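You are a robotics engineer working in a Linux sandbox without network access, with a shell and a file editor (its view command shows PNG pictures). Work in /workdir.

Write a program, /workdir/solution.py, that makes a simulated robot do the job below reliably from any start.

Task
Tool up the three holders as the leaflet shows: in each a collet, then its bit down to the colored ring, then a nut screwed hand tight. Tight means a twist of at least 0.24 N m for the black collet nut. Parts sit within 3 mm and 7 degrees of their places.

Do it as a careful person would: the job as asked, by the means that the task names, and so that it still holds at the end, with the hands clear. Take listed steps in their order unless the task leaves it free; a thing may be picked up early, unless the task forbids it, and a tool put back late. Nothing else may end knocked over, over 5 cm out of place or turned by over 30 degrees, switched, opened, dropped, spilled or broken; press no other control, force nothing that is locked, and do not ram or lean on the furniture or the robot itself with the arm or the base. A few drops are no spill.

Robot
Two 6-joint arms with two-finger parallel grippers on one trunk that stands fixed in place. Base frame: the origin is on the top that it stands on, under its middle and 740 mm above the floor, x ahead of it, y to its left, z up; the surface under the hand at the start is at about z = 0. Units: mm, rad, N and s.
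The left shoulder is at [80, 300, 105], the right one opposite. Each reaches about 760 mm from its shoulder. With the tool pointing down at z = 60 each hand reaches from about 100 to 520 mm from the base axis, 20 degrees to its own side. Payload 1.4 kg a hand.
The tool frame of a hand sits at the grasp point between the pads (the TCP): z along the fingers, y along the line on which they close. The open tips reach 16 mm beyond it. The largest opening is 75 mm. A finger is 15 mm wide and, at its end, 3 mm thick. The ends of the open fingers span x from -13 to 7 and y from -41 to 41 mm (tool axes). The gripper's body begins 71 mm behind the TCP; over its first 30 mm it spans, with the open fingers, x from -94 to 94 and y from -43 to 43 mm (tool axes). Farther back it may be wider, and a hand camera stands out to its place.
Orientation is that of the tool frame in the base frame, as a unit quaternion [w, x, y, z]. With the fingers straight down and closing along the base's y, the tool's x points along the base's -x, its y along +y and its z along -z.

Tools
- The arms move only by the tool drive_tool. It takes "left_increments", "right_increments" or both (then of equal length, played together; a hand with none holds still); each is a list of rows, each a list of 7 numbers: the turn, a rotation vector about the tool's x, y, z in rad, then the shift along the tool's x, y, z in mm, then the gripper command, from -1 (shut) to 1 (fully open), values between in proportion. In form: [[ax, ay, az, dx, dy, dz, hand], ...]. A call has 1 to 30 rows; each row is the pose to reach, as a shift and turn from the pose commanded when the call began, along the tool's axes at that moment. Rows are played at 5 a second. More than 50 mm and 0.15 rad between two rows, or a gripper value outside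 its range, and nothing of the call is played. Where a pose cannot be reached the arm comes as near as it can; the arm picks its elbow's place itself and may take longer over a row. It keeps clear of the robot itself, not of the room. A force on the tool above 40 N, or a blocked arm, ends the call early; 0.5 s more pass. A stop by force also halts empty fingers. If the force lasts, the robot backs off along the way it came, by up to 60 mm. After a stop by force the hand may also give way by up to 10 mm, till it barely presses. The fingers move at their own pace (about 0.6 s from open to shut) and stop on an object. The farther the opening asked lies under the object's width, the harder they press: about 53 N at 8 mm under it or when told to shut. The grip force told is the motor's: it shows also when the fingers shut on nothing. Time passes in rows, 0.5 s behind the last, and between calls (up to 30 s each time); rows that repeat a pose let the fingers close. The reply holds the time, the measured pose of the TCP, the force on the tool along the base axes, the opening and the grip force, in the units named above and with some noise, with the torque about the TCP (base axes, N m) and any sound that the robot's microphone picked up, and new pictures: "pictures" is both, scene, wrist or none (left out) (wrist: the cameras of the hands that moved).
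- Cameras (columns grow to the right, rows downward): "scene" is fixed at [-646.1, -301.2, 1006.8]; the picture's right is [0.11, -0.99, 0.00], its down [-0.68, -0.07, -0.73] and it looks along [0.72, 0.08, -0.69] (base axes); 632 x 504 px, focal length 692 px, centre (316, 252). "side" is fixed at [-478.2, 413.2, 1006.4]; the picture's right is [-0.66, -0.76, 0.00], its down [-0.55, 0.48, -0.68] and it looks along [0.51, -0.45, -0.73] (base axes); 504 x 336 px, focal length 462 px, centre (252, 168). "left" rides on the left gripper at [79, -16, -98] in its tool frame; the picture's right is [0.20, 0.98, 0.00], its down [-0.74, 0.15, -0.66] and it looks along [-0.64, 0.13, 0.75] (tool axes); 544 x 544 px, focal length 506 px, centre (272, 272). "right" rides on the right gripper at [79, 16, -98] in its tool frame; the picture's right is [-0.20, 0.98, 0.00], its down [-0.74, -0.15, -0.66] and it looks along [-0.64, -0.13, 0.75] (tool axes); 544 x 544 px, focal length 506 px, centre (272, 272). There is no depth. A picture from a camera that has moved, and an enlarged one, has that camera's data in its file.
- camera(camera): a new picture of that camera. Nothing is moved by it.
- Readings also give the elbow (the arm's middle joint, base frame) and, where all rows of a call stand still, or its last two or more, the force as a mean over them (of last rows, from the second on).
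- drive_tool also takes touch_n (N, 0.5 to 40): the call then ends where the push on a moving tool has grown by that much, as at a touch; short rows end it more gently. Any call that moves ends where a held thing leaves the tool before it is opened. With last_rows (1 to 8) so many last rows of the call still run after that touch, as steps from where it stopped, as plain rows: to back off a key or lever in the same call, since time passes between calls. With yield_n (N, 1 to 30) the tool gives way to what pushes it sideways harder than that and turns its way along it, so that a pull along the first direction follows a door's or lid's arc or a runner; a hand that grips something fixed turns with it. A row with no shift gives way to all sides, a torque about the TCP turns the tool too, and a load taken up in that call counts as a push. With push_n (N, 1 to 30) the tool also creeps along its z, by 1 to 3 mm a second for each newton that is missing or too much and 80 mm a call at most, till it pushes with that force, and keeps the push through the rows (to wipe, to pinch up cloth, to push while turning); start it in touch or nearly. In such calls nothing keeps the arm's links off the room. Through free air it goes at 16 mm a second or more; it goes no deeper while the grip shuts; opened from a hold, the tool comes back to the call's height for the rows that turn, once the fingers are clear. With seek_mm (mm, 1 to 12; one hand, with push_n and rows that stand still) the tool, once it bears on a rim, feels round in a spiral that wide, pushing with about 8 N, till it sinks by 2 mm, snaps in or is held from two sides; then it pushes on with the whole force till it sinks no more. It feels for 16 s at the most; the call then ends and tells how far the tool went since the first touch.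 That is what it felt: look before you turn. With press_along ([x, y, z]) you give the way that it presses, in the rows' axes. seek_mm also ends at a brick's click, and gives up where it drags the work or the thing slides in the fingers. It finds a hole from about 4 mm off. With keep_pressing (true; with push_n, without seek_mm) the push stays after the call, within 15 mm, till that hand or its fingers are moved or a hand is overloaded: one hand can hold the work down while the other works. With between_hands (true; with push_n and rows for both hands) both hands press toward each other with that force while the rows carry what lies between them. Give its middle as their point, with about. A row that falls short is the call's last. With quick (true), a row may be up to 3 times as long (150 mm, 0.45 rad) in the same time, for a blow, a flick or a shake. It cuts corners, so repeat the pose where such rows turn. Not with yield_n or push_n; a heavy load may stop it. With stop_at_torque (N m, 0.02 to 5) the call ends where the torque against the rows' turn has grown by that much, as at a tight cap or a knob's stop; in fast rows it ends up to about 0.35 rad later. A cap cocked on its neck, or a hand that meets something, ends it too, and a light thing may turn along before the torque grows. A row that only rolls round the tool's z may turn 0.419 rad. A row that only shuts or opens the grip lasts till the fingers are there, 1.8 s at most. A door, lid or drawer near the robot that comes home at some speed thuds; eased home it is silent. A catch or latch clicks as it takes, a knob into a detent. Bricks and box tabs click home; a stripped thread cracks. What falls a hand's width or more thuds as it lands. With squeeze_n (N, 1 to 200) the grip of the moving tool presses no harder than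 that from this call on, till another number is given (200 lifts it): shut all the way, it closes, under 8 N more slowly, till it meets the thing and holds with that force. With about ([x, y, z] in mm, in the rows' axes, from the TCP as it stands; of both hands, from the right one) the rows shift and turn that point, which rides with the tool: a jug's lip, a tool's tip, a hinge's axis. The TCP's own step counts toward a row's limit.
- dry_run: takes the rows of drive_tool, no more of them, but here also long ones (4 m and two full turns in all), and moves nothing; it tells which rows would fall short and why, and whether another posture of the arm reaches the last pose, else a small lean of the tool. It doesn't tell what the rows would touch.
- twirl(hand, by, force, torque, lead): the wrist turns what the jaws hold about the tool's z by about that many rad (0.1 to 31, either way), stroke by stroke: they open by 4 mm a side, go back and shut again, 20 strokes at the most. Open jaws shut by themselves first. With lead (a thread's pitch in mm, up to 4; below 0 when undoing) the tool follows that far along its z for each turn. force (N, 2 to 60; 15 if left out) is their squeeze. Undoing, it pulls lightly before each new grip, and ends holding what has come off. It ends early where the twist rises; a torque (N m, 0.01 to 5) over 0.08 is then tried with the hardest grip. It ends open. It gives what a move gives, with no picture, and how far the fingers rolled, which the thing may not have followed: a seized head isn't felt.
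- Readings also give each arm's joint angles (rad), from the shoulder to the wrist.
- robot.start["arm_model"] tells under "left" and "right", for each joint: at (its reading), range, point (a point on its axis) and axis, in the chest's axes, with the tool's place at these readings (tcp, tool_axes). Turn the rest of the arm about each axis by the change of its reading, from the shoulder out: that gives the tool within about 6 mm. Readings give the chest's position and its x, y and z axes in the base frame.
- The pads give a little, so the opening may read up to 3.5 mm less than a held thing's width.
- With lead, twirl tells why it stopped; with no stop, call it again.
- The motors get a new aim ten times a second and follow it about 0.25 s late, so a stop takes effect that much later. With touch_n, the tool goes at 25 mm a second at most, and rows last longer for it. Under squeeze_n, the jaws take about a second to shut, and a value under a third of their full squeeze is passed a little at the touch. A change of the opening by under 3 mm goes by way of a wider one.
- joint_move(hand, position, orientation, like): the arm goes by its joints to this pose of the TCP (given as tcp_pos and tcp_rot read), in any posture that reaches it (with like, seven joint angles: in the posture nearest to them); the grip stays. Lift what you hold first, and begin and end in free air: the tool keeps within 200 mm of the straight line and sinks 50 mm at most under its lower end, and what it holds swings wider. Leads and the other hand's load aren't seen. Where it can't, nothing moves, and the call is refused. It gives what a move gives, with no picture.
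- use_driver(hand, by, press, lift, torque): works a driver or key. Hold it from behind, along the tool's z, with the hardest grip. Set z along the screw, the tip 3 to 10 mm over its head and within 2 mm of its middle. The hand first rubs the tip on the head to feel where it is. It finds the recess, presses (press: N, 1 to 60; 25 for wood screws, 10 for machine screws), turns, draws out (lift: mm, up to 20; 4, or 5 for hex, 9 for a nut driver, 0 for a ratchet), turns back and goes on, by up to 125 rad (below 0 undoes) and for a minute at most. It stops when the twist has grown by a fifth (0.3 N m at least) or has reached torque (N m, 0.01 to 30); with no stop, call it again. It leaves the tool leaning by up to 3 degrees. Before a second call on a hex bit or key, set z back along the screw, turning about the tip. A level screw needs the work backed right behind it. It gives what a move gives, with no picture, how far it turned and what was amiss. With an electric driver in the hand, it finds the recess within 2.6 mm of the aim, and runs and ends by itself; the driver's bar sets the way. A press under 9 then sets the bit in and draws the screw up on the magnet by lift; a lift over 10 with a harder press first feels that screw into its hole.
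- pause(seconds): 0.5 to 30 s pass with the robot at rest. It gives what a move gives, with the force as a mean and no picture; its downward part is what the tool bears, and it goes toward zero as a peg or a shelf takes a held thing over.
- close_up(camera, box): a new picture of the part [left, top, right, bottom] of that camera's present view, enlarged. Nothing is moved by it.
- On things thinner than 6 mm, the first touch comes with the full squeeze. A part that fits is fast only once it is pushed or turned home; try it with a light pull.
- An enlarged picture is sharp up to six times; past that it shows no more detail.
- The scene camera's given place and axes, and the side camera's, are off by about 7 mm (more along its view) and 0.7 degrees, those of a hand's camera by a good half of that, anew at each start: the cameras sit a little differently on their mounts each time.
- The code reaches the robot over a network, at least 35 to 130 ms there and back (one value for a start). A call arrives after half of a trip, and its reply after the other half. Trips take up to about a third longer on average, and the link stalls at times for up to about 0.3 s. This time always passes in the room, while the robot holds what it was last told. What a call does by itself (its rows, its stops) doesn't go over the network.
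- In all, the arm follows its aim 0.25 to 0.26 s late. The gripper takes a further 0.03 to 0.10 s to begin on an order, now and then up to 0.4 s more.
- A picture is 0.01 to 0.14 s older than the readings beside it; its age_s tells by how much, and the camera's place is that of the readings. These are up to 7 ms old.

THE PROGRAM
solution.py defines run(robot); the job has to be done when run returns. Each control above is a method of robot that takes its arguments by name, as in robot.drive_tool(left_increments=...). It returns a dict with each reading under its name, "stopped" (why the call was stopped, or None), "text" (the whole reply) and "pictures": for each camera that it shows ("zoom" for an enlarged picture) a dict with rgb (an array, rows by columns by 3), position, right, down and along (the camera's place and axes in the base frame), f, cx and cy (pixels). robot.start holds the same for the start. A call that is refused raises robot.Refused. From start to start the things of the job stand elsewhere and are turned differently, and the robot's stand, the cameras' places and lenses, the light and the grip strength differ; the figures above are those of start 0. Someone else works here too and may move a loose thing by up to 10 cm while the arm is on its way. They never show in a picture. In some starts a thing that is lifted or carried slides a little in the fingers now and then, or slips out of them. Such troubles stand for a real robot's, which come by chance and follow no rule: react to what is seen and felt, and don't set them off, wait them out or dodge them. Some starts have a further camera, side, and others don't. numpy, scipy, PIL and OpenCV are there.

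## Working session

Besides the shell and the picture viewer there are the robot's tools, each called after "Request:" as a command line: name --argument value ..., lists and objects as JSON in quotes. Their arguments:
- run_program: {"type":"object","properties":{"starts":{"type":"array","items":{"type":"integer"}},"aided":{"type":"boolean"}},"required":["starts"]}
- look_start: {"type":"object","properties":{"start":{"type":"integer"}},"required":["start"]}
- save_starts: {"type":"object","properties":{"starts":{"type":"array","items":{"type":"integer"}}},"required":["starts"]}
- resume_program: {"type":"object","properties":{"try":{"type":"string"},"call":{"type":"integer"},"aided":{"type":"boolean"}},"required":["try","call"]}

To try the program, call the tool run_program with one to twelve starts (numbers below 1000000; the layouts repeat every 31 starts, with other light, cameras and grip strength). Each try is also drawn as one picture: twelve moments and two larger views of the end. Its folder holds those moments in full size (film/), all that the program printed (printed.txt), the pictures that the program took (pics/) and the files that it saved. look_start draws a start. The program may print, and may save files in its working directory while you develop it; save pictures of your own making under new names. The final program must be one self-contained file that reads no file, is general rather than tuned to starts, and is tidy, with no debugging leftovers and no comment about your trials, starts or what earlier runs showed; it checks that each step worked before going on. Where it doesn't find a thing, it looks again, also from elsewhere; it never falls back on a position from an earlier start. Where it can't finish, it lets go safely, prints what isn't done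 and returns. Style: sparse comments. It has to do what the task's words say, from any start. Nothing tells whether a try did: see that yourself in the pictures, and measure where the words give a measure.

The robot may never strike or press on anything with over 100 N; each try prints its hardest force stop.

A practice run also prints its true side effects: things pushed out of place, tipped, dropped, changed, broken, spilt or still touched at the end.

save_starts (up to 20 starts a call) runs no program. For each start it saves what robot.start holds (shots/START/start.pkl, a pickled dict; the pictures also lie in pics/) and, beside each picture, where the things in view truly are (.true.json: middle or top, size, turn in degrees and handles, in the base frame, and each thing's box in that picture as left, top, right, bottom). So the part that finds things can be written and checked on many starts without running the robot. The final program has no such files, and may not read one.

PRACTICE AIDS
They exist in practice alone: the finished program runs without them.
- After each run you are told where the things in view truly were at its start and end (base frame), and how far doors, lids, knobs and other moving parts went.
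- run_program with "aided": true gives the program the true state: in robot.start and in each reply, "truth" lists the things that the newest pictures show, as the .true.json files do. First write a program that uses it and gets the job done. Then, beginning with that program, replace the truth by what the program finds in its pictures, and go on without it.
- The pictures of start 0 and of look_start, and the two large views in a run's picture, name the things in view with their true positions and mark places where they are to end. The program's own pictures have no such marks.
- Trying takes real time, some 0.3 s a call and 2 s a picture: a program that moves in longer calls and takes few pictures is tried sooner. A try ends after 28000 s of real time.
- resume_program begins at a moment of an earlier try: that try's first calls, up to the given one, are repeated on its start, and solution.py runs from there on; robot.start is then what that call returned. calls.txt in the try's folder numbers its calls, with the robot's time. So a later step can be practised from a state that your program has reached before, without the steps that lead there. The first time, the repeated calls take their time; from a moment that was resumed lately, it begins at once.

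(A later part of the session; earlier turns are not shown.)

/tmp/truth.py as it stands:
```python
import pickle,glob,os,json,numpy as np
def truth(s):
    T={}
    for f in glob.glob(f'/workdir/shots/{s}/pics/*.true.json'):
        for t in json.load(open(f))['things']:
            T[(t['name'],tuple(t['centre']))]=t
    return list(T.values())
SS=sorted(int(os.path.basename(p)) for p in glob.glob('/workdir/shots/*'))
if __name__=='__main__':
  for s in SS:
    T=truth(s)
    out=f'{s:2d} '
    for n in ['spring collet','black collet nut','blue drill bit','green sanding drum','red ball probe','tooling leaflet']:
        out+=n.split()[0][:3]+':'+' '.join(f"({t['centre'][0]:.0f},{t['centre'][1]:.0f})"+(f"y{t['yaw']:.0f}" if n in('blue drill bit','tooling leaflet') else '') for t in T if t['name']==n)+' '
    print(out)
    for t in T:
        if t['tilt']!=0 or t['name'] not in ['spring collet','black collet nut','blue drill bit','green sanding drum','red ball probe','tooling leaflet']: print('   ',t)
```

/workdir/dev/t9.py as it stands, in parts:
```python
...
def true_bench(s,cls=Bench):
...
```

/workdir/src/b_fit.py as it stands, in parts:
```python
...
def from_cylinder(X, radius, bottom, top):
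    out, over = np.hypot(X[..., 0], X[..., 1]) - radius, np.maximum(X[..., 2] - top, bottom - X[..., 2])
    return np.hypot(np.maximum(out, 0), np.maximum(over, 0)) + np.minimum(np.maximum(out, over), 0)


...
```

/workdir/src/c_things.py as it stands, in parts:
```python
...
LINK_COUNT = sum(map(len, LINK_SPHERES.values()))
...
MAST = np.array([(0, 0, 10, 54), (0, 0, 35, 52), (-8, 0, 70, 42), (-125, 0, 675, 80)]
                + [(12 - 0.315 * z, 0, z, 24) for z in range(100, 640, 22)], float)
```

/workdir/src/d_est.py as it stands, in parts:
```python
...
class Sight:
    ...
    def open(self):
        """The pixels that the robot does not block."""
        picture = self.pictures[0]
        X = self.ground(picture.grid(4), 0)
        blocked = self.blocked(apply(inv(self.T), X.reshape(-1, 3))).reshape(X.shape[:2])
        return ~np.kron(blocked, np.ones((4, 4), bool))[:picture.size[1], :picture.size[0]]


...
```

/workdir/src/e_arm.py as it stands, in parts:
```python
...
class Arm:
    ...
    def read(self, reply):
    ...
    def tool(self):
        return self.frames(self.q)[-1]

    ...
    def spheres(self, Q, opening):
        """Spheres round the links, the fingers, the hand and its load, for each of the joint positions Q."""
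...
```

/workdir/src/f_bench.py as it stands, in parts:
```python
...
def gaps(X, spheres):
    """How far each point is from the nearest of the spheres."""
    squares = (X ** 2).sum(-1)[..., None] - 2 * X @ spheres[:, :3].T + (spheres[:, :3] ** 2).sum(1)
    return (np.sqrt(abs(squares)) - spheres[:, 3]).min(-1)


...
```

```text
         ~~~~~~~~~^^^^^^^^^^^^^^^^^^^^^^^^^^^^^^^^^^^^
  File "solution.py", line 1761, in _logged_glide
    r = _glide(self, goal, *a, **k); print('      glide', self.robot.n, goal[:3, 3], 'err', self.tool[:3, 3] - goal[:3, 3], 'F', self.force, 'gap', self.gap); return r
  File "solution.py", line 883, in glide
    return self.follow(self.line(goal, step), **options)
                       ~~~~~~~~~^^^^^^^^^^^^
  File "solution.py", line 879, in line
    raise Trouble('a pose is out of reach')
<run_path>.Trouble: a pose is out of reach

calls 188 time 272.8

start 7: the program ran to its end; ended at 399 s after 261 calls; force stops 0; side effects: th nut2 is still touched; picture: runs/015_start7/film.png
truly, at the start (base frame, mm): spring collet middle [113.0, -1.0, 16.0], turned 121.0 degrees; spring collet middle [591.0, -173.0, 16.0], turned -151.0 degrees; spring collet middle [410.0, 30.0, 16.0], turned -45.0 degrees; blue drill bit middle [297.0, 42.0, 36.0], turned -45.0 degrees; green sanding drum middle [332.0, 7.0, 33.0], turned -45.0 degrees; red ball probe middle [262.0, 78.0, 34.0], turned -45.0 degrees; black collet nut middle [375.0, -240.0, 11.0], turned -65.0 degrees; black collet nut middle [622.0, -409.0, 11.0], turned 57.0 degrees; black collet nut middle [465.0, -379.0, 11.0], turned 32.0 degrees; tooling leaflet middle [586.0, 93.0, 133.0], turned -48.0 degrees
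truly, at the end (base frame, mm): spring collet middle [393.0, -124.0, 73.0], turned 73.0 degrees; spring collet middle [512.0, -244.0, 73.0], turned -139.0 degrees; spring collet middle [452.0, -184.0, 73.0], turned -79.0 degrees; blue drill bit middle [392.0, -124.0, 98.0], turned -144.0 degrees; green sanding drum middle [452.0, -184.0, 95.0], turned -12.0 degrees; black collet nut middle [375.0, -240.0, 11.0], turned -65.0 degrees; black collet nut middle [390.0, -125.0, 124.0], turned 68.0 degrees; tooling leaflet middle [586.0, 93.0, 133.0], turned -48.0 degrees
.96]
   fit#109 call 242 nb=10 score 0.77 n 1379 moved [ 0.63 -0.46 -0.15] [-0.12  0.09 -0.1 ] |u| 0.9
   fit#110 call 242 nb=2 score 0.76 n 417 moved [-0.01 -0.03 -0.11] [0.03 0.03 0.04] |u| 0.4
      settle True 1 [ 0.19 -1.39  0.39] -> [-0.12  0.27  0.7 ]
      glide 244 [ 391.82 -122.54  127.68] err [-3.39 -1.89 -2.18] F [-2.4  0.  -1.9] gap 34.1
      glide 245 [ 391.82 -122.54   94.18] err [-3.48 -2.65 14.37] F [ 1.7  1.3 10.6] gap 34.1
      glide 246 [ 391.82 -122.54  138.68] err [-1.57 -0.94 -3.6 ] F [-0.8 -0.6 -1.3] gap 34.1
  !! 247 camera None ['taken']
   fit#111 call 248 nb=1 score 0.89 n 280 moved [ 0.    0.   -0.02] [-0.11  0.01 -0.  ] |u| 0.1
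      in hand [ 0.57  0.2  12.75] axis [-0.28 -0.   -0.96]
   fit#112 call 248 nb=10 score 0.78 n 1445 moved [ 0.34  0.34 -0.38] [ 0.12 -0.04  0.  ] |u| 0.7
   fit#113 call 248 nb=2 score 0.78 n 443 moved [ 0.04  0.03 -0.24] [0.08 0.   0.01] |u| 0.6
      glide 249 [ 392.08 -122.76  139.54] err [-1.98 -1.12 -3.55] F [-2.7 -1.7 -3.1] gap 34.1
      settle True 6 [-2.   -1.12 -3.56] -> [-0.43 -0.22 -0.81]
  !! 256 camera None ['taken']
   fit#114 call 257 nb=1 score 0.90 n 281 moved [-0.   -0.    0.01] [-0.01  0.02  0.03] |u| 0.0
      in hand [ 0.56  0.2  12.77] axis [-0.28 -0.   -0.96]
   fit#115 call 257 nb=10 score 0.79 n 1372 moved [-0.51  0.08  0.16] [ 0.06 -0.2   0.13] |u| 0.9
   fit#116 call 257 nb=2 score 0.77 n 414 moved [ 0.03 -0.01  0.04] [0.03 0.   0.01] |u| 0.2
      settle True 1 [-1.09  0.45 -0.08] -> [0.24 0.45 0.01]
      glide 259 [ 392.75 -123.43  127.83] err [-3.74 -0.98 -1.02] F [-1.5 -1.2 -1. ] gap 34.1
      glide 260 [ 392.75 -123.43   94.33] err [-4.7  -1.93 14.13] F [-2.9  0.4  7.4] gap 34.1
      glide 261 [ 392.75 -123.43  138.83] err [-1.91 -0.43 -3.55] F [-3.1 -1.1 -2.6] gap 34.1
TROUBLE the nut does not go in
Traceback (most recent call last):
  File "solution.py", line 1737, in run
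    _run(spy)
    ~~~~^^^^^
  File "solution.py", line 1684, in run
    Job(robot).work()
    ~~~~~~~~~~~~~~~^^
  File "solution.py", line 1669, in work
    self.bring((COLLET, BITS[colour], NUT)[stage], x)
    ~~~~~~~~~~^^^^^^^^^^^^^^^^^^^^^^^^^^^^^^^^^^^^^^^
  File "solution.py", line 1640, in bring
    foot = self.insert(into, x)
  File "solution.py", line 1750, in g
    try: return f(self, *a, **k)
                ~^^^^^^^^^^^^^^^
  File "solution.py", line 1523, in insert
    raise Trouble(f'the {kind.name} does not go in')
<run_path>.Trouble: the nut does not go in

calls 261 time 398.6

start 9: the program ran to its end; ended at 374 s after 241 calls; force stops 0; side effects: th nut0 is still touched; picture: runs/015_start9/film.png
truly, at the start (base frame, mm): spring collet middle [130.0, 139.0, 16.0], turned 136.0 degrees; spring collet middle [310.0, -163.0, 16.0], turned 83.0 degrees; spring collet middle [226.0, -180.0, 16.0], turned 67.0 degrees; blue drill bit middle [262.0, 78.0, 36.0], turned -45.0 degrees; green sanding drum middle [297.0, 42.0, 33.0], turned -45.0 degrees; red ball probe middle [226.0, 113.0, 34.0], turned -45.0 degrees; black collet nut middle [280.0, -257.0, 11.0], turned 36.0 degrees; black collet nut middle [624.0, -270.0, 11.0], turned -11.0 degrees; black collet nut middle [594.0, -180.0, 11.0], turned 0.0 degrees; tooling leaflet middle [544.0, 124.0, 133.0], turned -39.0 degrees
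truly, at the end (base frame, mm): spring collet middle [417.0, -148.0, 73.0], turned 77.0 degrees; spring collet middle [477.0, -209.0, 73.0], turned 71.0 degrees; spring collet middle [357.0, -88.0, 73.0], turned 69.0 degrees; blue drill bit middle [357.0, -89.0, 98.0], turned -133.0 degrees; green sanding drum middle [417.0, -148.0, 95.0], turned -156.0 degrees; black collet nut middle [356.0, -89.0, 124.0], turned 60.0 degrees; black collet nut middle [624.0, -270.0, 11.0], turned -11.0 degrees; black collet nut middle [594.0, -180.0, 11.0], turned 0.0 degrees; tooling leaflet middle [544.0, 124.0, 133.0], turned -39.0 degrees
 0.03 10.56] axis [-0.28  0.   -0.96]
   fit#111 call 228 nb=10 score 0.86 n 1264 moved [ 0.47  0.07 -0.08] [ 0.12 -0.06  0.03] |u| 0.6
   fit#112 call 228 nb=2 score 0.84 n 416 moved [-0.02  0.03 -0.17] [-0.02  0.03  0.04] |u| 0.4
      settle True 0 [-0.26 -0.29  0.99] -> [-0.26 -0.29  0.99]
      glide 229 [355.99 -86.96 125.81] err [-2.25 -1.56 -1.25] F [0.7 0.3 0.4] gap 34.0
      glide 230 [355.99 -86.96  92.31] err [-3.6  -1.87 14.02] F [ 1.5  1.  10.1] gap 34.0
      glide 231 [355.99 -86.96 136.81] err [-1.22 -0.9  -4.29] F [-3.  -2.5 -4. ] gap 34.0
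  !! 232 camera None ['taken']
   fit#113 call 233 nb=1 score 0.94 n 277 moved [-0.01  0.01 -0.03] [-0.05  0.01  0.01] |u| 0.0
      in hand [-0.25  0.02 10.53] axis [-0.28  0.   -0.96]
   fit#114 call 233 nb=10 score 0.80 n 1324 moved [ 0.36  0.09 -0.22] [-0.03 -0.06 -0.08] |u| 0.5
   fit#115 call 233 nb=2 score 0.83 n 444 moved [-0.    0.03 -0.73] [0.13 0.   0.02] |u| 1.3
      glide 234 [355.5  -87.26 137.19] err [-0.83 -0.27 -3.56] F [-3.2 -1.8 -2.6] gap 34.0
      settle True 2 [-0.84 -0.27 -3.57] -> [0.42 0.39 0.19]
  !! 237 camera None ['taken']
   fit#116 call 238 nb=1 score 0.96 n 278 moved [-0.01 -0.01  0.02] [ 0.02 -0.01 -0.01] |u| 0.0
      in hand [-0.25  0.01 10.55] axis [-0.28  0.   -0.96]
   fit#117 call 238 nb=10 score 0.81 n 1250 moved [ 0.56  0.08 -0.28] [-0.1  -0.05 -0.09] |u| 0.7
   fit#118 call 238 nb=2 score 0.78 n 416 moved [-0.03 -0.   -0.31] [0.01 0.01 0.02] |u| 0.5
      settle True 0 [0.3 0.1 0.4] -> [0.3 0.1 0.4]
      glide 239 [355.62 -86.98 125.98] err [-2.51 -1.81 -1.44] F [-0.3  0.6  0.3] gap 34.0
      glide 240 [355.62 -86.98  92.48] err [-3.37 -2.05 13.82] F [ 1.7  0.5 10.5] gap 34.0
      glide 241 [355.62 -86.98 136.98] err [-0.56 -0.29 -4.32] F [-3.4 -1.5 -2.8] gap 34.0
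TROUBLE the nut does not go in
Traceback (most recent call last):
  File "solution.py", line 1737, in run
    _run(spy)
    ~~~~^^^^^
  File "solution.py", line 1684, in run
    Job(robot).work()
    ~~~~~~~~~~~~~~~^^
  File "solution.py", line 1669, in work
    self.bring((COLLET, BITS[colour], NUT)[stage], x)
    ~~~~~~~~~~^^^^^^^^^^^^^^^^^^^^^^^^^^^^^^^^^^^^^^^
  File "solution.py", line 1640, in bring
    foot = self.insert(into, x)
  File "solution.py", line 1750, in g
    try: return f(self, *a, **k)
                ~^^^^^^^^^^^^^^^
  File "solution.py", line 1523, in insert
    raise Trouble(f'the {kind.name} does not go in')
<run_path>.Trouble: the nut does not go in

calls 241 time 374.1

start 10: the program ran to its end; ended at 930 s after 447 calls; force stops 0; side effects: none; picture: runs/015_start10/film.png
truly, at the start (base frame, mm): spring collet middle [55.0, 72.0, 16.0], turned 63.0 degrees; spring collet middle [251.0, -170.0, 16.0], turned 48.0 degrees; spring collet middle [303.0, 66.0, 16.0], turned 115.0 degrees; blue drill bit middle [191.0, 78.0, 36.0], turned -45.0 degrees; green sanding drum middle [226.0, 42.0, 33.0], turned -45.0 degrees; red ball probe middle [156.0, 113.0, 34.0], turned -45.0 degrees; black collet nut middle [522.0, -236.0, 11.0], turned -163.0 degrees; black collet nut middle [373.0, -380.0, 11.0], turned 59.0 degrees; black collet nut middle [439.0, -325.0, 11.0], turned -7.0 degrees; tooling leaflet middle [612.0, -20.0, 133.0], turned -37.0 degrees
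truly, at the end (base frame, mm): spring collet middle [406.0, -209.0, 72.0], turned -106.0 degrees; spring collet middle [346.0, -149.0, 72.0], turned 38.0 degrees; spring collet middle [287.0, -89.0, 72.0], turned 103.0 degrees; blue drill bit middle [286.0, -89.0, 98.0], turned -119.0 degrees; green sanding drum middle [346.0, -149.0, 95.0], turned 23.0 degrees; red ball probe middle [406.0, -209.0, 96.0], turned -169.0 degrees; black collet nut middle [407.0, -209.0, 81.0], turned 178.0 degrees; black collet nut middle [286.0, -88.0, 81.0], turned 97.0 degrees; black collet nut middle [346.0, -148.0, 81.0], turned -5.0 degrees
one
      settle True 1 [-1.06 -3.67 -3.05] -> [-1.04 -1.67 -2.16]
   stroke 28 turned 3.3233880949263477 M [-0.32  0.4   0.09] F [9.2 1.2 2.9] None
      settle True 1 [-2.19 -2.04 -2.14] -> [-0.24  0.52 -1.18]
  !! 425 drive_tool stopped in row 10 (right hand): the torque grew by the amount asked; the commanded pose is now the measured one ["right joints allow a turn about the tool's z of: [2.793, -1.396]", 'stopped in row 10 (right hand): the torque grew by the amount asked; the commanded pose is now the measured one']
   stroke 28 turned 0.9926760251100596 M [-0.02 -0.03 -0.17] F [3.2 0.4 1.3] stopped in row 10 (right hand): the torque grew by the amount asked; the commanded pose is now the measured one
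   push 0.08 1.002313229091873 [0.07 0.16 0.48] [-3.1 -1.9 -2.5]
   push 0.14 1.0303559707835197 [0.03 0.29 0.71] [-6.6 -3.2 -3.6]
   push 0.2 1.0825030503389867 [0.08 0.28 0.75] [-6.5 -1.9  0.5]
   push 0.26000000000000006 1.1453618989177914 [0.03 0.   0.8 ] [-8.1 -4.1 -1.2]
   push 0.32000000000000006 1.2150853593188724 [-0.01  0.12  0.67] [-7.3 -3.9  0.4]
   push 0.38000000000000006 1.2738095241529133 [0.09 0.04 0.74] [-7.9 -3.  -0.1]
   push 0.4400000000000001 1.321149937748381 [0.03 0.26 0.8 ] [-5.5 -1.9 -0.5]
   push 0.5000000000000001 1.385800344311053 [0.12 0.11 0.8 ] [-5.2 -1.8 -0.6]
   push 0.56 1.4638185640934505 [ 0.06 -0.05  0.68] [-5.8 -2.3  0.5]
      settle True 1 [-2.16 -1.29 -3.28] -> [ 1.38 -0.56  1.43]
  !! 440 drive_tool stopped in row 4 (right hand): the torque grew by the amount asked; the commanded pose is now the measured one ["right joints allow a turn about the tool's z of: [3.665, -0.524]", 'stopped in row 4 (right hand): the torque grew by the amount asked; the commanded pose is now the measured one']
   stroke 28 turned 0.14316757368878952 M [ 0.01  0.07 -0.46] F [6.3 3.6 3.7] stopped in row 4 (right hand): the torque grew by the amount asked; the commanded pose is now the measured one
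   push 0.08 0.14853573114988472 [0.05 0.03 0.57] [-4.5 -3.1 -0.5]
   push 0.14 0.17014598945843018 [ 0.19 -0.08  0.93] [-7.1 -4.1  0. ]
turns 4.151429551284132
      glide 445 [ 406.63 -209.86  138.28] err [ 0.62  0.78 -0.44] F [-3.1 -1.8 -1.5] gap 53.6
  > measure call 445 t 923
   fit#150 call 446 nb=13 score 0.80 n 1023 moved [ 0.44 -0.62 -1.32] [0.36 0.09 0.23] |u| 1.8
   fit#151 call 446 nb=1 score 0.90 n 288 moved [-0.    0.02 -0.05] [-0.01 -0.03 -0.03] |u| 0.1
nut height 0.048067889456731905
> park call 446 t 923
calls 447 time 930.1

start 11: the program ran to its end; ended at 57 s after 43 calls; force stops 0; side effects: none; picture: runs/015_start11/film.png
truly, at the start (base frame, mm): spring collet middle [179.0, 134.0, 16.0], turned 173.0 degrees; spring collet middle [229.0, -92.0, 16.0], turned 83.0 degrees; spring collet middle [298.0, 39.0, 16.0], turned 174.0 degrees; blue drill bit middle [226.0, 42.0, 36.0], turned -45.0 degrees; green sanding drum middle [262.0, 7.0, 33.0], turned -45.0 degrees; red ball probe middle [191.0, 78.0, 34.0], turned -45.0 degrees; black collet nut middle [337.0, -339.0, 11.0], turned 24.0 degrees; black collet nut middle [624.0, -365.0, 11.0], turned 52.0 degrees; black collet nut middle [567.0, -225.0, 11.0], turned 99.0 degrees; tooling leaflet middle [634.0, -44.0, 133.0], turned -37.0 degrees
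truly, at the end (base frame, mm): spring collet middle [179.0, 134.0, 16.0], turned 173.0 degrees; spring collet middle [321.0, -124.0, 73.0], turned 72.0 degrees; spring collet middle [277.0, 50.0, 9.0], turned -137.0 degrees; blue drill bit middle [226.0, 42.0, 36.0], turned -45.0 degrees; green sanding drum middle [262.0, 7.0, 33.0], turned -45.0 degrees; red ball probe middle [191.0, 78.0, 34.0], turned -45.0 degrees; black collet nut middle [337.0, -339.0, 11.0], turned 24.0 degrees; black collet nut middle [624.0, -365.0, 11.0], turned 52.0 degrees; black collet nut middle [567.0, -225.0, 11.0], turned 99.0 degrees; tooling leaflet middle [634.0, -44.0, 133.0], turned -37.0 degrees
-0.4   0.49  3.59] F [2.  1.7 4.2] gap 18.6
> release call 29 t 36
      glide 31 [ 315.72 -126.82  141.47] err [ 1.1   0.35 -4.71] F [-0.5  0.5 -2. ] gap 36.6
> measure call 31 t 39
   fit#28 call 32 nb=5 score 0.75 n 1314 moved [ 0.05 -0.48  0.27] [-0.53 -0.29 -0.14] |u| 1.8
   fit#29 call 32 nb=1 score 0.86 n 412 moved [ 0.02  0.1  -0.4 ] [0.19 0.08 0.1 ] |u| 0.7
height 0.3351731946300305
PLAN collet 0 0.0011691112930647205 [297.36  39.33  15.5 ] right [ 8. 60. 24.] None
> acquaint call 32 t 39
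> pick call 32 t 39
   fit#30 call 33 nb=1 score 0.88 n 238 moved [ 2.3  -2.6  -1.75] [ 0.14  0.12 -0.05] |u| 1.8
      glide 34 [294.48  35.79  66.35] err [-0.26 -3.57  1.08] F [0.4 0.3 0.5] gap 53.7
   fit#31 call 34 nb=1 score 0.89 n 240 moved [ 1.33  0.29 -0.72] [-0.08  0.05 -0.  ] |u| 1.1
      settle True 2 [ 0.26 -4.44  0.45] -> [-0.97 -0.04  0.59]
      glide 37 [295.43  38.07  38.59] err [-1.39 -1.03  1.73] F [-1.7 -2.2 -0.3] gap 53.7
      settle True 3 [-1.41 -1.03  1.73] -> [-0.29  0.18  0.5 ]
      glide 42 [295.36  37.99  45.08] err [-1.1  -1.92 -5.42] F [-1.3 -1.4 -4.1] gap 18.9
  !! 43 drive_tool stopped in row 6 (right hand): the held thing left the tool; the commanded pose is now the measured one ["right joints allow a turn about the tool's z of: [2.094, -1.92]", 'stopped in row 6 (right hand): the held thing left the tool; the commanded pose is now the measured one']
      glide 43 [292.17  32.43  99.51] err [ -0.84  -0.13 -10.15] F [-0.8  0.   0.2] gap 0.0
TROUBLE stopped in row 6 (right hand): the held thing left the tool; the commanded pose is now the measured one
Traceback (most recent call last):
  File "solution.py", line 1737, in run
    _run(spy)
    ~~~~^^^^^
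  File "solution.py", line 1684, in run
    Job(robot).work()
    ~~~~~~~~~~~~~~~^^
  File "solution.py", line 1669, in work
    self.bring((COLLET, BITS[colour], NUT)[stage], x)
    ~~~~~~~~~~^^^^^^^^^^^^^^^^^^^^^^^^^^^^^^^^^^^^^^^
  File "solution.py", line 1637, in bring
    self.pick(part, out)
    ~~~~~~~~~^^^^^^^^^^^
  File "solution.py", line 1750, in g
    try: return f(self, *a, **k)
                ~^^^^^^^^^^^^^^^
  File "solution.py", line 1472, in pick
    done(arm.glide(shifted(arm.tool, 60 * away(hold))))
    ~~~~^^^^^^^^^^^^^^^^^^^^^^^^^^^^^^^^^^^^^^^^^^^^^^^
  File "solution.py", line 1358, in done
    raise Trouble(stop)
<run_path>.Trouble: stopped in row 6 (right hand): the held thing left the tool; the commanded pose is now the measured one

calls 43 time 56.9

start 13: the program ran to its end; ended at 719 s after 371 calls; force stops 0; side effects: th nut0 is still touched; picture: runs/015_start13/film.png
truly, at the start (base frame, mm): spring collet middle [349.0, 44.0, 16.0], turned -178.0 degrees; spring collet middle [262.0, -202.0, 16.0], turned -180.0 degrees; spring collet middle [228.0, -227.0, 16.0], turned 145.0 degrees; blue drill bit middle [191.0, 78.0, 36.0], turned -45.0 degrees; green sanding drum middle [226.0, 42.0, 33.0], turned -45.0 degrees; red ball probe middle [156.0, 113.0, 34.0], turned -45.0 degrees; black collet nut middle [422.0, -14.0, 11.0], turned 56.0 degrees; black collet nut middle [387.0, -395.0, 11.0], turned -115.0 degrees; black collet nut middle [553.0, -491.0, 11.0], turned 10.0 degrees; tooling leaflet middle [525.0, 94.0, 133.0], turned -43.0 degrees
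truly, at the end (base frame, mm): spring collet middle [286.0, -88.0, 73.0], turned -178.0 degrees; spring collet middle [346.0, -149.0, 73.0], turned 179.0 degrees; spring collet middle [406.0, -209.0, 73.0], turned 157.0 degrees; green sanding drum middle [346.0, -149.0, 95.0], turned 24.0 degrees; red ball probe middle [406.0, -209.0, 96.0], turned -173.0 degrees; black collet nut middle [405.0, -210.0, 122.0], turned 56.0 degrees; black collet nut middle [286.0, -88.0, 81.0], turned -67.0 degrees; black collet nut middle [346.0, -148.0, 81.0], turned 35.0 degrees; tooling leaflet middle [525.0, 94.0, 133.0], turned -43.0 degrees

      settle True 1 [-0.57 -0.6  -1.8 ] -> [-0.58 -0.13 -0.77]
      glide 356 [ 394.86 -212.46  122.6 ] err [-2.69 -1.04  0.07] F [ 0.4  0.5 -0.1] gap 34.0
      glide 357 [ 394.86 -212.46   93.1 ] err [-3.03 -0.95 13.46] F [-0.4 -0.4  8. ] gap 34.0
      glide 358 [ 394.86 -212.46  133.6 ] err [-1.16 -0.63 -2.53] F [-0.5  0.  -0.5] gap 34.0
  !! 359 camera None ['taken']
   fit#134 call 360 nb=1 score 0.92 n 288 moved [-0.01 -0.   -0.03] [-0.06  0.   -0.01] |u| 0.0
      in hand [ 0.59 -0.04 11.87] axis [-0.4  -0.   -0.92]
   fit#135 call 360 nb=12 score 0.60 n 682 moved [-0.1  -0.23 -0.05] [-0.29  0.09  0.18] |u| 1.1
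   fit#136 call 360 nb=2 score 0.67 n 397 moved [-0.01  0.01 -0.05] [ 0.06 -0.    0.01] |u| 0.3
      settle True 1 [-1.45 -0.58 -2.41] -> [-0.24 -0.58 -0.06]
      glide 362 [ 395.12 -212.51  122.44] err [-3.23 -1.21  2.1 ] F [ 0.   0.4 -0.5] gap 34.0
      glide 363 [ 395.12 -212.51   92.94] err [-3.17 -0.82 13.68] F [-1.   0.4  9.2] gap 34.0
      glide 364 [ 395.12 -212.51  133.44] err [-1.33 -0.87 -3.02] F [-0.8  0.1 -1.8] gap 34.0
  !! 365 camera None ['taken']
   fit#137 call 366 nb=1 score 0.91 n 288 moved [ 0.   -0.    0.02] [-0.04  0.   -0.  ] |u| 0.0
      in hand [ 0.58 -0.04 11.88] axis [-0.4  -0.   -0.92]
   fit#138 call 366 nb=12 score 0.62 n 678 moved [-0.12  0.22  0.48] [ 0.28 -0.1   0.02] |u| 1.0
   fit#139 call 366 nb=2 score 0.64 n 389 moved [-0.11 -0.49 -0.23] [ 0.01 -0.01 -0.02] |u| 0.8
      settle True 2 [-1.74 -0.83 -2.87] -> [-0.45  0.21  0.65]
      glide 369 [ 395.5  -212.57  122.25] err [-2.15 -1.78 -0.75] F [-0.7  0.4 -0.4] gap 34.0
      glide 370 [ 395.5  -212.57   92.75] err [-2.67 -1.51 13.59] F [-2.  -0.1  8. ] gap 34.0
      glide 371 [ 395.5  -212.57  133.25] err [-1.07 -1.28 -1.75] F [-1.8  0.5 -2.3] gap 34.0
TROUBLE the nut does not go in
Traceback (most recent call last):
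  File "solution.py", line 1737, in run
    _run(spy)
    ~~~~^^^^^
  File "solution.py", line 1684, in run
    Job(robot).work()
    ~~~~~~~~~~~~~~~^^
  File "solution.py", line 1669, in work
    self.bring((COLLET, BITS[colour], NUT)[stage], x)
    ~~~~~~~~~~^^^^^^^^^^^^^^^^^^^^^^^^^^^^^^^^^^^^^^^
  File "solution.py", line 1640, in bring
    foot = self.insert(into, x)
  File "solution.py", line 1750, in g
    try: return f(self, *a, **k)
                ~^^^^^^^^^^^^^^^
  File "solution.py", line 1523, in insert
    raise Trouble(f'the {kind.name} does not go in')
<run_path>.Trouble: the nut does not go in

calls 371 time 719.3

start 14: the program ran to its end; ended at 214 s after 127 calls; force stops 0; side effects: th probe is still touched; picture: runs/015_start14/film.png
truly, at the start (base frame, mm): spring collet middle [164.0, -58.0, 16.0], turned 4.0 degrees; spring collet middle [267.0, -234.0, 16.0], turned 65.0 degrees; spring collet middle [355.0, 65.0, 16.0], turned -47.0 degrees; blue drill bit middle [226.0, 113.0, 36.0], turned -45.0 degrees; green sanding drum middle [262.0, 78.0, 33.0], turned -45.0 degrees; red ball probe middle [191.0, 148.0, 34.0], turned -45.0 degrees; black collet nut middle [384.0, -338.0, 11.0], turned -65.0 degrees; black collet nut middle [634.0, -284.0, 11.0], turned 78.0 degrees; black collet nut middle [647.0, -194.0, 11.0], turned 118.0 degrees; tooling leaflet middle [526.0, 138.0, 133.0], turned -56.0 degrees
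truly, at the end (base frame, mm): spring collet middle [382.0, -114.0, 73.0], turned -32.0 degrees; spring collet middle [322.0, -53.0, 73.0], turned 101.0 degrees; spring collet middle [442.0, -174.0, 73.0], turned -84.0 degrees; blue drill bit middle [322.0, -54.0, 98.0], turned -132.0 degrees; green sanding drum middle [382.0, -114.0, 95.0], turned -156.0 degrees; red ball probe middle [190.0, 147.0, 67.0], turned -45.0 degrees; black collet nut middle [384.0, -338.0, 11.0], turned -65.0 degrees; black collet nut middle [634.0, -284.0, 11.0], turned 78.0 degrees; black collet nut middle [647.0, -194.0, 11.0], turned 118.0 degrees; tooling leaflet middle [526.0, 138.0, 133.0], turned -56.0 degrees
9 [ 381.3  -116.35  122.81] err [0.41 0.65 0.06] F [-0.9 -0.3 -0.4] gap 10.8
      glide 110 [ 381.3  -116.35  102.51] err [-0.08  0.41  5.35] F [3.2 0.4 5.1] gap 10.8
> release call 110 t 184
      glide 112 [ 375.94 -118.34  152.71] err [ 0.24 -0.73 -8.06] F [-0.6 -0.2 -1.6] gap 27.6
> measure call 112 t 187
   fit#64 call 113 nb=9 score 0.72 n 1515 moved [-0.5   0.22  0.19] [-0.09 -0.02  0.15] |u| 0.7
   fit#65 call 113 nb=1 score 0.88 n 250 moved [-0.03  0.01 -0.08] [ 0.13 -0.15 -0.2 ] |u| 0.5
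height 0.054934177468922485
PLAN red bit 85 1.1420425976713773 [190.72 146.51  34.15] right [16.  0. 12.] None
> acquaint call 113 t 187
> pick call 113 t 187
  > park call 113 t 187
   fit#66 call 116 nb=4 score 0.85 n 124 moved [-0.55 -1.01  0.24] [0.02 0.04 0.14] |u| 1.0
      glide 117 [196.02 141.68  71.94] err [ -0.85  -6.48 -10.79] F [-1.2 -2.6 -2.6] gap 30.8
   fit#67 call 117 nb=4 score 0.91 n 143 moved [ 0.13  0.64 -0.38] [0.08 0.01 0.2 ] |u| 0.9
      settle True 4 [ -0.45  -6.83 -12.44] -> [ 0.46  0.5  -1.57]
      glide 122 [192.79 144.42  45.63] err [ 0.97 -1.16  0.81] F [-1.7 -4.2 -0.4] gap 30.8
      settle True 3 [ 0.92 -1.12  0.82] -> [-0.25 -0.19 -0.88]
      glide 127 [192.54 144.3   77.4 ] err [ 0.09 -0.51  0.68] F [-3.5 -9.9 -3.6] gap 10.5
TROUBLE a pose is out of reach
Traceback (most recent call last):
  File "solution.py", line 1737, in run
    _run(spy)
    ~~~~^^^^^
  File "solution.py", line 1684, in run
    Job(robot).work()
    ~~~~~~~~~~~~~~~^^
  File "solution.py", line 1669, in work
    self.bring((COLLET, BITS[colour], NUT)[stage], x)
    ~~~~~~~~~~^^^^^^^^^^^^^^^^^^^^^^^^^^^^^^^^^^^^^^^
  File "solution.py", line 1637, in bring
    self.pick(part, out)
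    ~~~~~~~~~^^^^^^^^^^^
  File "solution.py", line 1750, in g
    try: return f(self, *a, **k)
                ~^^^^^^^^^^^^^^^
  File "solution.py", line 1472, in pick
    done(arm.glide(shifted(arm.tool, 60 * away(hold))))
         ~~~~~~~~~^^^^^^^^^^^^^^^^^^^^^^^^^^^^^^^^^^^^
  File "solution.py", line 1761, in _logged_glide
    r = _glide(self, goal, *a, **k); print('      glide', self.robot.n, goal[:3, 3], 'err', self.tool[:3, 3] - goal[:3, 3], 'F', self.force, 'gap', self.gap); return r
  File "solution.py", line 883, in glide
    return self.follow(self.line(goal, step), **options)
                       ~~~~~~~~~^^^^^^^^^^^^
  File "solution.py", line 879, in line
    raise Trouble('a pose is out of reach')
<run_path>.Trouble: a pose is out of reach

calls 127 time 213.6

start 15: the program ran to its end; ended at 426 s after 283 calls; force stops 0; side effects: th nut2 is still touched; picture: runs/015_start15/film.png
truly, at the start (base frame, mm): spring collet middle [166.0, 97.0, 16.0], turned 31.0 degrees; spring collet middle [399.0, 75.0, 16.0], turned -176.0 degrees; spring collet middle [414.0, -29.0, 16.0], turned -161.0 degrees; blue drill bit middle [297.0, 42.0, 36.0], turned -45.0 degrees; green sanding drum middle [332.0, 7.0, 33.0], turned -45.0 degrees; red ball probe middle [262.0, 78.0, 34.0], turned -45.0 degrees; black collet nut middle [405.0, -241.0, 11.0], turned -130.0 degrees; black collet nut middle [375.0, -324.0, 11.0], turned 37.0 degrees; black collet nut middle [487.0, -479.0, 11.0], turned -15.0 degrees; tooling leaflet middle [685.0, -79.0, 133.0], turned -37.0 degrees
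truly, at the end (base frame, mm): spring collet middle [392.0, -124.0, 73.0], turned -14.0 degrees; spring collet middle [512.0, -244.0, 73.0], turned 142.0 degrees; spring collet middle [452.0, -184.0, 73.0], turned 174.0 degrees; blue drill bit middle [392.0, -124.0, 98.0], turned -142.0 degrees; green sanding drum middle [452.0, -184.0, 95.0], turned 0.0 degrees; red ball probe middle [512.0, -244.0, 96.0], turned -180.0 degrees; black collet nut middle [405.0, -241.0, 11.0], turned -130.0 degrees; black collet nut middle [375.0, -324.0, 11.0], turned 37.0 degrees; black collet nut middle [389.0, -125.0, 123.0], turned 34.0 degrees; tooling leaflet middle [685.0, -79.0, 133.0], turned -37.0 degrees
]
   fit#127 call 261 nb=10 score 0.70 n 1437 moved [-0.04 -0.38 -0.1 ] [-0.08  0.04 -0.1 ] |u| 0.5
   fit#128 call 261 nb=2 score 0.77 n 421 moved [-0.05  0.02 -0.38] [0.02 0.01 0.02] |u| 0.6
      settle True 3 [-0.06  0.33  1.98] -> [-0.48 -0.26 -0.42]
      glide 265 [ 391.82 -124.54  128.28] err [-2.12  0.41 -2.28] F [-0.7 -0.8 -0.5] gap 33.9
      glide 266 [ 391.82 -124.54   94.78] err [-2.45 -0.36 14.02] F [0.9 1.  9.6] gap 33.9
      glide 267 [ 391.82 -124.54  139.28] err [-2.22 -0.41 -4.18] F [-4.3 -2.  -3.1] gap 33.9
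  !! 268 camera None ['taken']
   fit#129 call 269 nb=1 score 0.92 n 282 moved [-0.01  0.01 -0.12] [-0.    0.02  0.03] |u| 0.1
      in hand [ 1.59 -0.04 12.81] axis [-0.28 -0.   -0.96]
   fit#130 call 269 nb=10 score 0.67 n 1521 moved [-0.19  0.23 -0.  ] [ 0.03 -0.08  0.04] |u| 0.4
   fit#131 call 269 nb=2 score 0.76 n 440 moved [-0.05 -0.02 -1.12] [ 0.11 -0.03 -0.03] |u| 1.7
      glide 270 [ 391.74 -124.74  140.02] err [-2.18 -0.57 -4.36] F [-1.5 -0.3 -1.9] gap 33.9
      settle True 8 [-2.22 -0.59 -4.38] -> [-0.07  0.28 -0.56]
  !! 279 camera None ['taken']
   fit#132 call 280 nb=1 score 0.92 n 282 moved [ 0.01 -0.01  0.08] [-0.03  0.    0.  ] |u| 0.1
      in hand [ 1.54 -0.04 12.88] axis [-0.28 -0.   -0.96]
   fit#133 call 280 nb=10 score 0.70 n 1449 moved [ 0.36 -0.55 -0.38] [-0.12  0.08 -0.11] |u| 0.9
   fit#134 call 280 nb=2 score 0.75 n 417 moved [-0.03  0.09 -0.46] [ 0.05 -0.   -0.  ] |u| 0.7
      settle True 0 [ 0.28 -0.24  0.07] -> [ 0.28 -0.24  0.07]
      glide 281 [ 391.42 -124.22  128.4 ] err [-2.15 -1.6  -3.22] F [-0.1  0.3 -0.6] gap 33.8
      glide 282 [ 391.42 -124.22   94.9 ] err [-2.7  -1.66 14.12] F [2.1 1.8 9.9] gap 33.8
      glide 283 [ 391.42 -124.22  139.4 ] err [-1.3  -1.89 -4.82] F [-2.3 -1.3 -3.9] gap 33.8
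TROUBLE the nut does not go in
Traceback (most recent call last):
  File "solution.py", line 1737, in run
    _run(spy)
    ~~~~^^^^^
  File "solution.py", line 1684, in run
    Job(robot).work()
    ~~~~~~~~~~~~~~~^^
  File "solution.py", line 1669, in work
    self.bring((COLLET, BITS[colour], NUT)[stage], x)
    ~~~~~~~~~~^^^^^^^^^^^^^^^^^^^^^^^^^^^^^^^^^^^^^^^
  File "solution.py", line 1640, in bring
    foot = self.insert(into, x)
  File "solution.py", line 1750, in g
    try: return f(self, *a, **k)
                ~^^^^^^^^^^^^^^^
  File "solution.py", line 1523, in insert
    raise Trouble(f'the {kind.name} does not go in')
<run_path>.Trouble: the nut does not go in

calls 283 time 426.2
```

```bash
cd /workdir && grep -h "TROUBLE" runs/015_*/printed.txt | sort | uniq -c; grep -c . runs/015_*/printed.txt | head -3; grep -h "^turns\|nut height" runs/015_*/printed.txt; cd dev; cat > t11.py <<'E'
from t9 import *
B=true_bench(0);A=B.arms[0]
L=pickle.load(open('/workdir/runs/015_start0/log.pkl','rb'))
for n,name,kw,r in L:
    if n in (35,36,39):
        A.read(r);X,rad=A.spheres(A.q,53);X=X[0]
        d=from_cylinder(X-A.foot,50,-20,130)-rad;i=np.argsort(d[8:])[:2]+8
        own=norm(X[LINK_COUNT:,None]-X[None,:3],axis=-1)-rad[:3]-rad[LINK_COUNT:,None]
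        print(n,A.q,A.tool[:3,3],'ped',i,d[i],X[i]-A.foot,'own',own.min(),np.unravel_index(own.argmin(),own.shape),'mast',(gaps(X,MAST)-rad).min(),(gaps(X,MAST)-rad).argmin())
E
python3 t11.py; grep -n "in hand" ../runs/015_*/printed.txt | awk -F'[][]' '{split($2,a," "); if (a[1]>3||a[1]<-3||a[3]>15.5||a[3]<9) print}' | head -20
```

```text
      2 TROUBLE a pose is out of reach
      1 TROUBLE stopped in row 6 (right hand): the held thing left the tool; the commanded pose is now the measured one
      5 TROUBLE the arm fell short
      3 TROUBLE the collet is not where it was
      1 TROUBLE the fingers missed the collet
      4 TROUBLE the nut does not go in
      1 TROUBLE the nut is not where it was
      1 TROUBLE the red bit does not go in
runs/015_start0/printed.txt:101
runs/015_start10/printed.txt:485
runs/015_start11/printed.txt:93
turns 4.061793444075117
nut height 0.5607039755377627
turns 4.045844622829346
nut height 0.06544320564526629
turns 4.151429551284132
nut height 0.048067889456731905
turns 4.101956432301918
nut height 0.44834110277544426
turns 4.05628552040847
nut height 0.37632350905762735
35 [ 1.595 -0.543  2.291  1.306  1.597  0.586] [  37.051 -180.824  103.618] ped [20 18] [40.609 41.952] [[  9.383 102.028 141.046]
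 [  5.142 101.822 122.854]] own 50.09721670770169 (np.int64(34), np.int64(0)) mast 90.6543421128653 37
36 [ 1.592 -0.524  2.374  1.236  1.599  0.578] [  38.051 -183.745   81.219] ped [22 20] [35.028 37.942] [[ 13.441  99.441 138.316]
 [ 10.343 100.411 119.252]] own 42.98509048008975 (np.int64(34), np.int64(0)) mast 81.33590300584132 37
39 [ 1.587 -0.52   2.37   1.234  1.598  0.574] [  38.755 -182.43    81.687] ped [22 20] [36.371 39.243] [[ 14.129 100.646 138.762]
 [ 11.032 101.646 119.698]] own 43.04129988596462 (np.int64(34), np.int64(0)) mast 81.04689715578417 37
```

View /workdir/runs/015_start11/film.png

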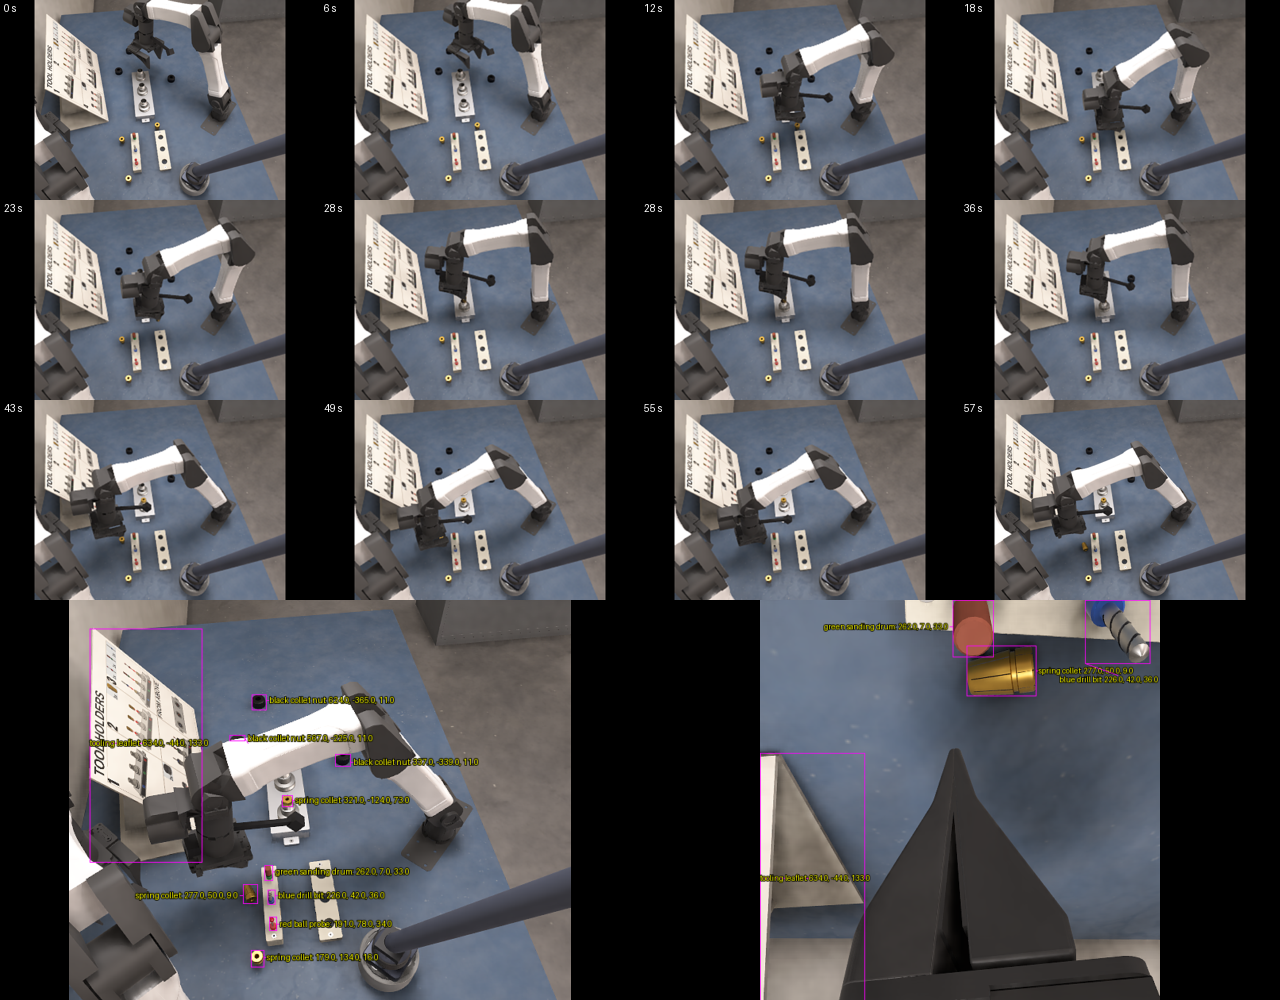

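```bash
cd /workdir && for f in runs/015_*/printed.txt; do grep -q "not where\|missed" $f && { echo "== $f"; grep -B7 -A6 "not where\|missed" $f | cut -c1-150; }; done; grep -n "ORDER" -A2 runs/015_*/printed.txt | grep -c "blue', 'green', 'red"; grep -c "> look_at" runs/015_*/printed.txt
```

```text
== runs/015_start10/printed.txt
PLAN nut 85 0.052409192014952186 [ 520.79 -235.89   10.5 ] right [16. 24. 12.] None
> acquaint call 312 t 641
> pick call 312 t 641
   fit#120 call 313 nb=1 score 0.91 n 166 moved [0.7  0.45 0.85] [ 0.02 -0.02 -0.04] |u| 0.9
      glide 314 [ 515.13 -238.04   48.94] err [-2.65 -1.66  0.5 ] F [-3.2  0.  -1.5] gap 61.6
   fit#121 call 314 nb=1 score 0.00 n 164 moved [ 0.15 -0.25 -0.1 ] [-0. -0. -0.] |u| 0.2
   fit#122 call 314 nb=1 score 0.90 n 88 moved [12.42  4.36  7.53] [ 0.2  -0.01  0.01] |u| 3.8
TROUBLE the nut is not where it was
PLAN nut 85 0.0154276062211545 [ 492.45 -163.96   10.5 ] right [ 8.  0. 12.] None
> acquaint call 314 t 648
> pick call 314 t 648
   fit#123 call 315 nb=1 score 0.93 n 169 moved [ 0.03 -0.15  0.46] [ 0.08 -0.03 -0.03] |u| 0.4
      glide 316 [ 489.23 -163.96   48.37] err [-3.61  0.08  2.  ] F [-9.1 -2.  -2.7] gap 61.6
   fit#124 call 316 nb=1 score 0.91 n 164 moved [ 0.24 -0.2   0.52] [ 0.09 -0.01 -0.01] |u| 0.5
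== runs/015_start15/printed.txt
PLAN collet 85 0.159145317615127 [401.86  75.48  15.5 ] right [24. 48.  0.] None
> acquaint call 67 t 99
> pick call 67 t 99
   fit#46 call 68 nb=1 score 0.88 n 225 moved [-1.62 -0.01  0.69] [0.   0.04 0.15] |u| 1.1
      glide 69 [396.04  67.09  65.91] err [-1.77 -0.64  0.85] F [2.5 1.9 1.7] gap 53.2
   fit#47 call 69 nb=1 score 0.01 n 219 moved [-0.84 -0.5  -0.08] [ 0.02 -0.    0.01] |u| 0.7
   fit#48 call 69 nb=1 score 0.98 n 41 moved [-6.88 -1.18 -2.8 ] [-0.23  0.15  0.27] |u| 1.9
TROUBLE the collet is not where it was
> look_at call 69 t 104
   fit#49 call 70 nb=6 score 0.92 n 213 moved [-1.12 -1.22 -0.41] [-0.02 -0.01  0.02] |u| 1.0
   fit#50 call 71 nb=1 score 0.82 n 217 moved [ 0.16 -3.32 -2.31] [ 0.36 -0.1  -0.17] |u| 1.1
PLAN collet 85 0.15703417277186513 [415.56  -9.05  15.5 ] right [24. 36.  0.] None
> acquaint call 71 t 109
> pick call 71 t 109
== runs/015_start6/printed.txt
   fit#30 call 20 nb=1 score 0.87 n 180 moved [-0.84 -0.33  0.35] [ 0.11  0.01 -0.02] |u| 0.6
      glide 21 [364.39 -32.74  65.92] err [-1.53  0.05  1.51] F [0.8 1.7 0.2] gap 53.0
   fit#31 call 21 nb=1 score 0.87 n 172 moved [-0.65 -0.6  -0.09] [0.11 0.   0.01] |u| 0.6
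      settle True 0 [-1.27  0.52  1.6 ] -> [-1.27  0.52  1.6 ]
      glide 22 [365.71 -31.89  38.1 ] err [-2.41 -0.96  8.33] F [3.  3.7 7. ] gap 53.0
      settle False 10 [-2.43 -1.04  8.32] -> [-2.72 -0.81  8.32]
      glide 35 [361.75 -34.75 107.93] err [ 0.82 -0.04 -6.95] F [-0.8 -0.1 -1.4] gap 53.6
TROUBLE the fingers missed the collet
PLAN collet -85 0.01616485298061722 [366.98 -30.64  15.5 ] right [ 8. 36. 48.] None
> acquaint call 35 t 46
> pick call 35 t 46
   fit#32 call 36 nb=1 score 0.48 n 211 moved [-2.37  4.04  1.73] [-0.01 -0.02 -0.03] |u| 4.0
   fit#33 call 36 nb=1 score 0.87 n 231 moved [-0.1  -2.76 -4.83] [-0.3   0.06  0.05] |u| 1.4
TROUBLE the collet is not where it was
PLAN collet -85 0.0015387432989458665 [377.31 -28.01  15.5 ] right [ 8. 36. 48.] None
> acquaint call 36 t 48
> pick call 36 t 48
   fit#34 call 37 nb=1 score 0.89 n 235 moved [-0.37 -0.1  -0.33] [-0.1   0.1   0.11] |u| 0.6
      glide 38 [374.32 -30.52  66.33] err [-2.79 -0.98  1.99] F [-2.3 -1.8  0.3] gap 53.6
   fit#35 call 38 nb=1 score 0.93 n 224 moved [-0.25 -0.03 -0.43] [-0.11  0.01  0.01] |u| 0.4
== runs/015_start7/printed.txt
PLAN collet 0 0.040609766409050896 [414.07  32.45  15.5 ] right [16. 36. 12.] None
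> acquaint call 42 t 51
> pick call 42 t 51
   fit#32 call 43 nb=1 score 0.87 n 241 moved [ 0.27  1.38 -0.12] [-0.21  0.07  0.11] |u| 0.9
      glide 44 [408.55  28.59  67.14] err [-3.1  -3.43  2.51] F [1.5 1.6 1.6] gap 53.2
   fit#33 call 44 nb=1 score 0.00 n 225 moved [-0.34 -0.5  -0.11] [ 0.01 -0.01  0.  ] |u| 0.4
   fit#34 call 44 nb=1 score 0.85 n 220 moved [-2.46 -1.85 -3.63] [-0.33 -0.04 -0.09] |u| 1.3
TROUBLE the collet is not where it was
PLAN collet 0 0.15674796257035425 [398.08  93.97  15.5 ] right [24. 48. 12.] None
> acquaint call 44 t 57
> pick call 44 t 57
   fit#35 call 45 nb=1 score 0.84 n 225 moved [ 1.12  1.04 -1.18] [-0.16  0.03  0.04] |u| 1.4
      glide 46 [390.2   86.61  67.54] err [-1.95 -4.55 -0.64] F [-1.  -2.8 -1.1] gap 53.2
   fit#36 call 46 nb=1 score 0.85 n 220 moved [ 1.77  0.02 -0.97] [-0.04  0.03  0.05] |u| 1.5
10
runs/015_start0/printed.txt:1
runs/015_start10/printed.txt:2
runs/015_start11/printed.txt:1
runs/015_start13/printed.txt:1
runs/015_start14/printed.txt:1
runs/015_start15/printed.txt:4
runs/015_start3/printed.txt:1
runs/015_start6/printed.txt:3
runs/015_start7/printed.txt:1
runs/015_start9/printed.txt:1
```

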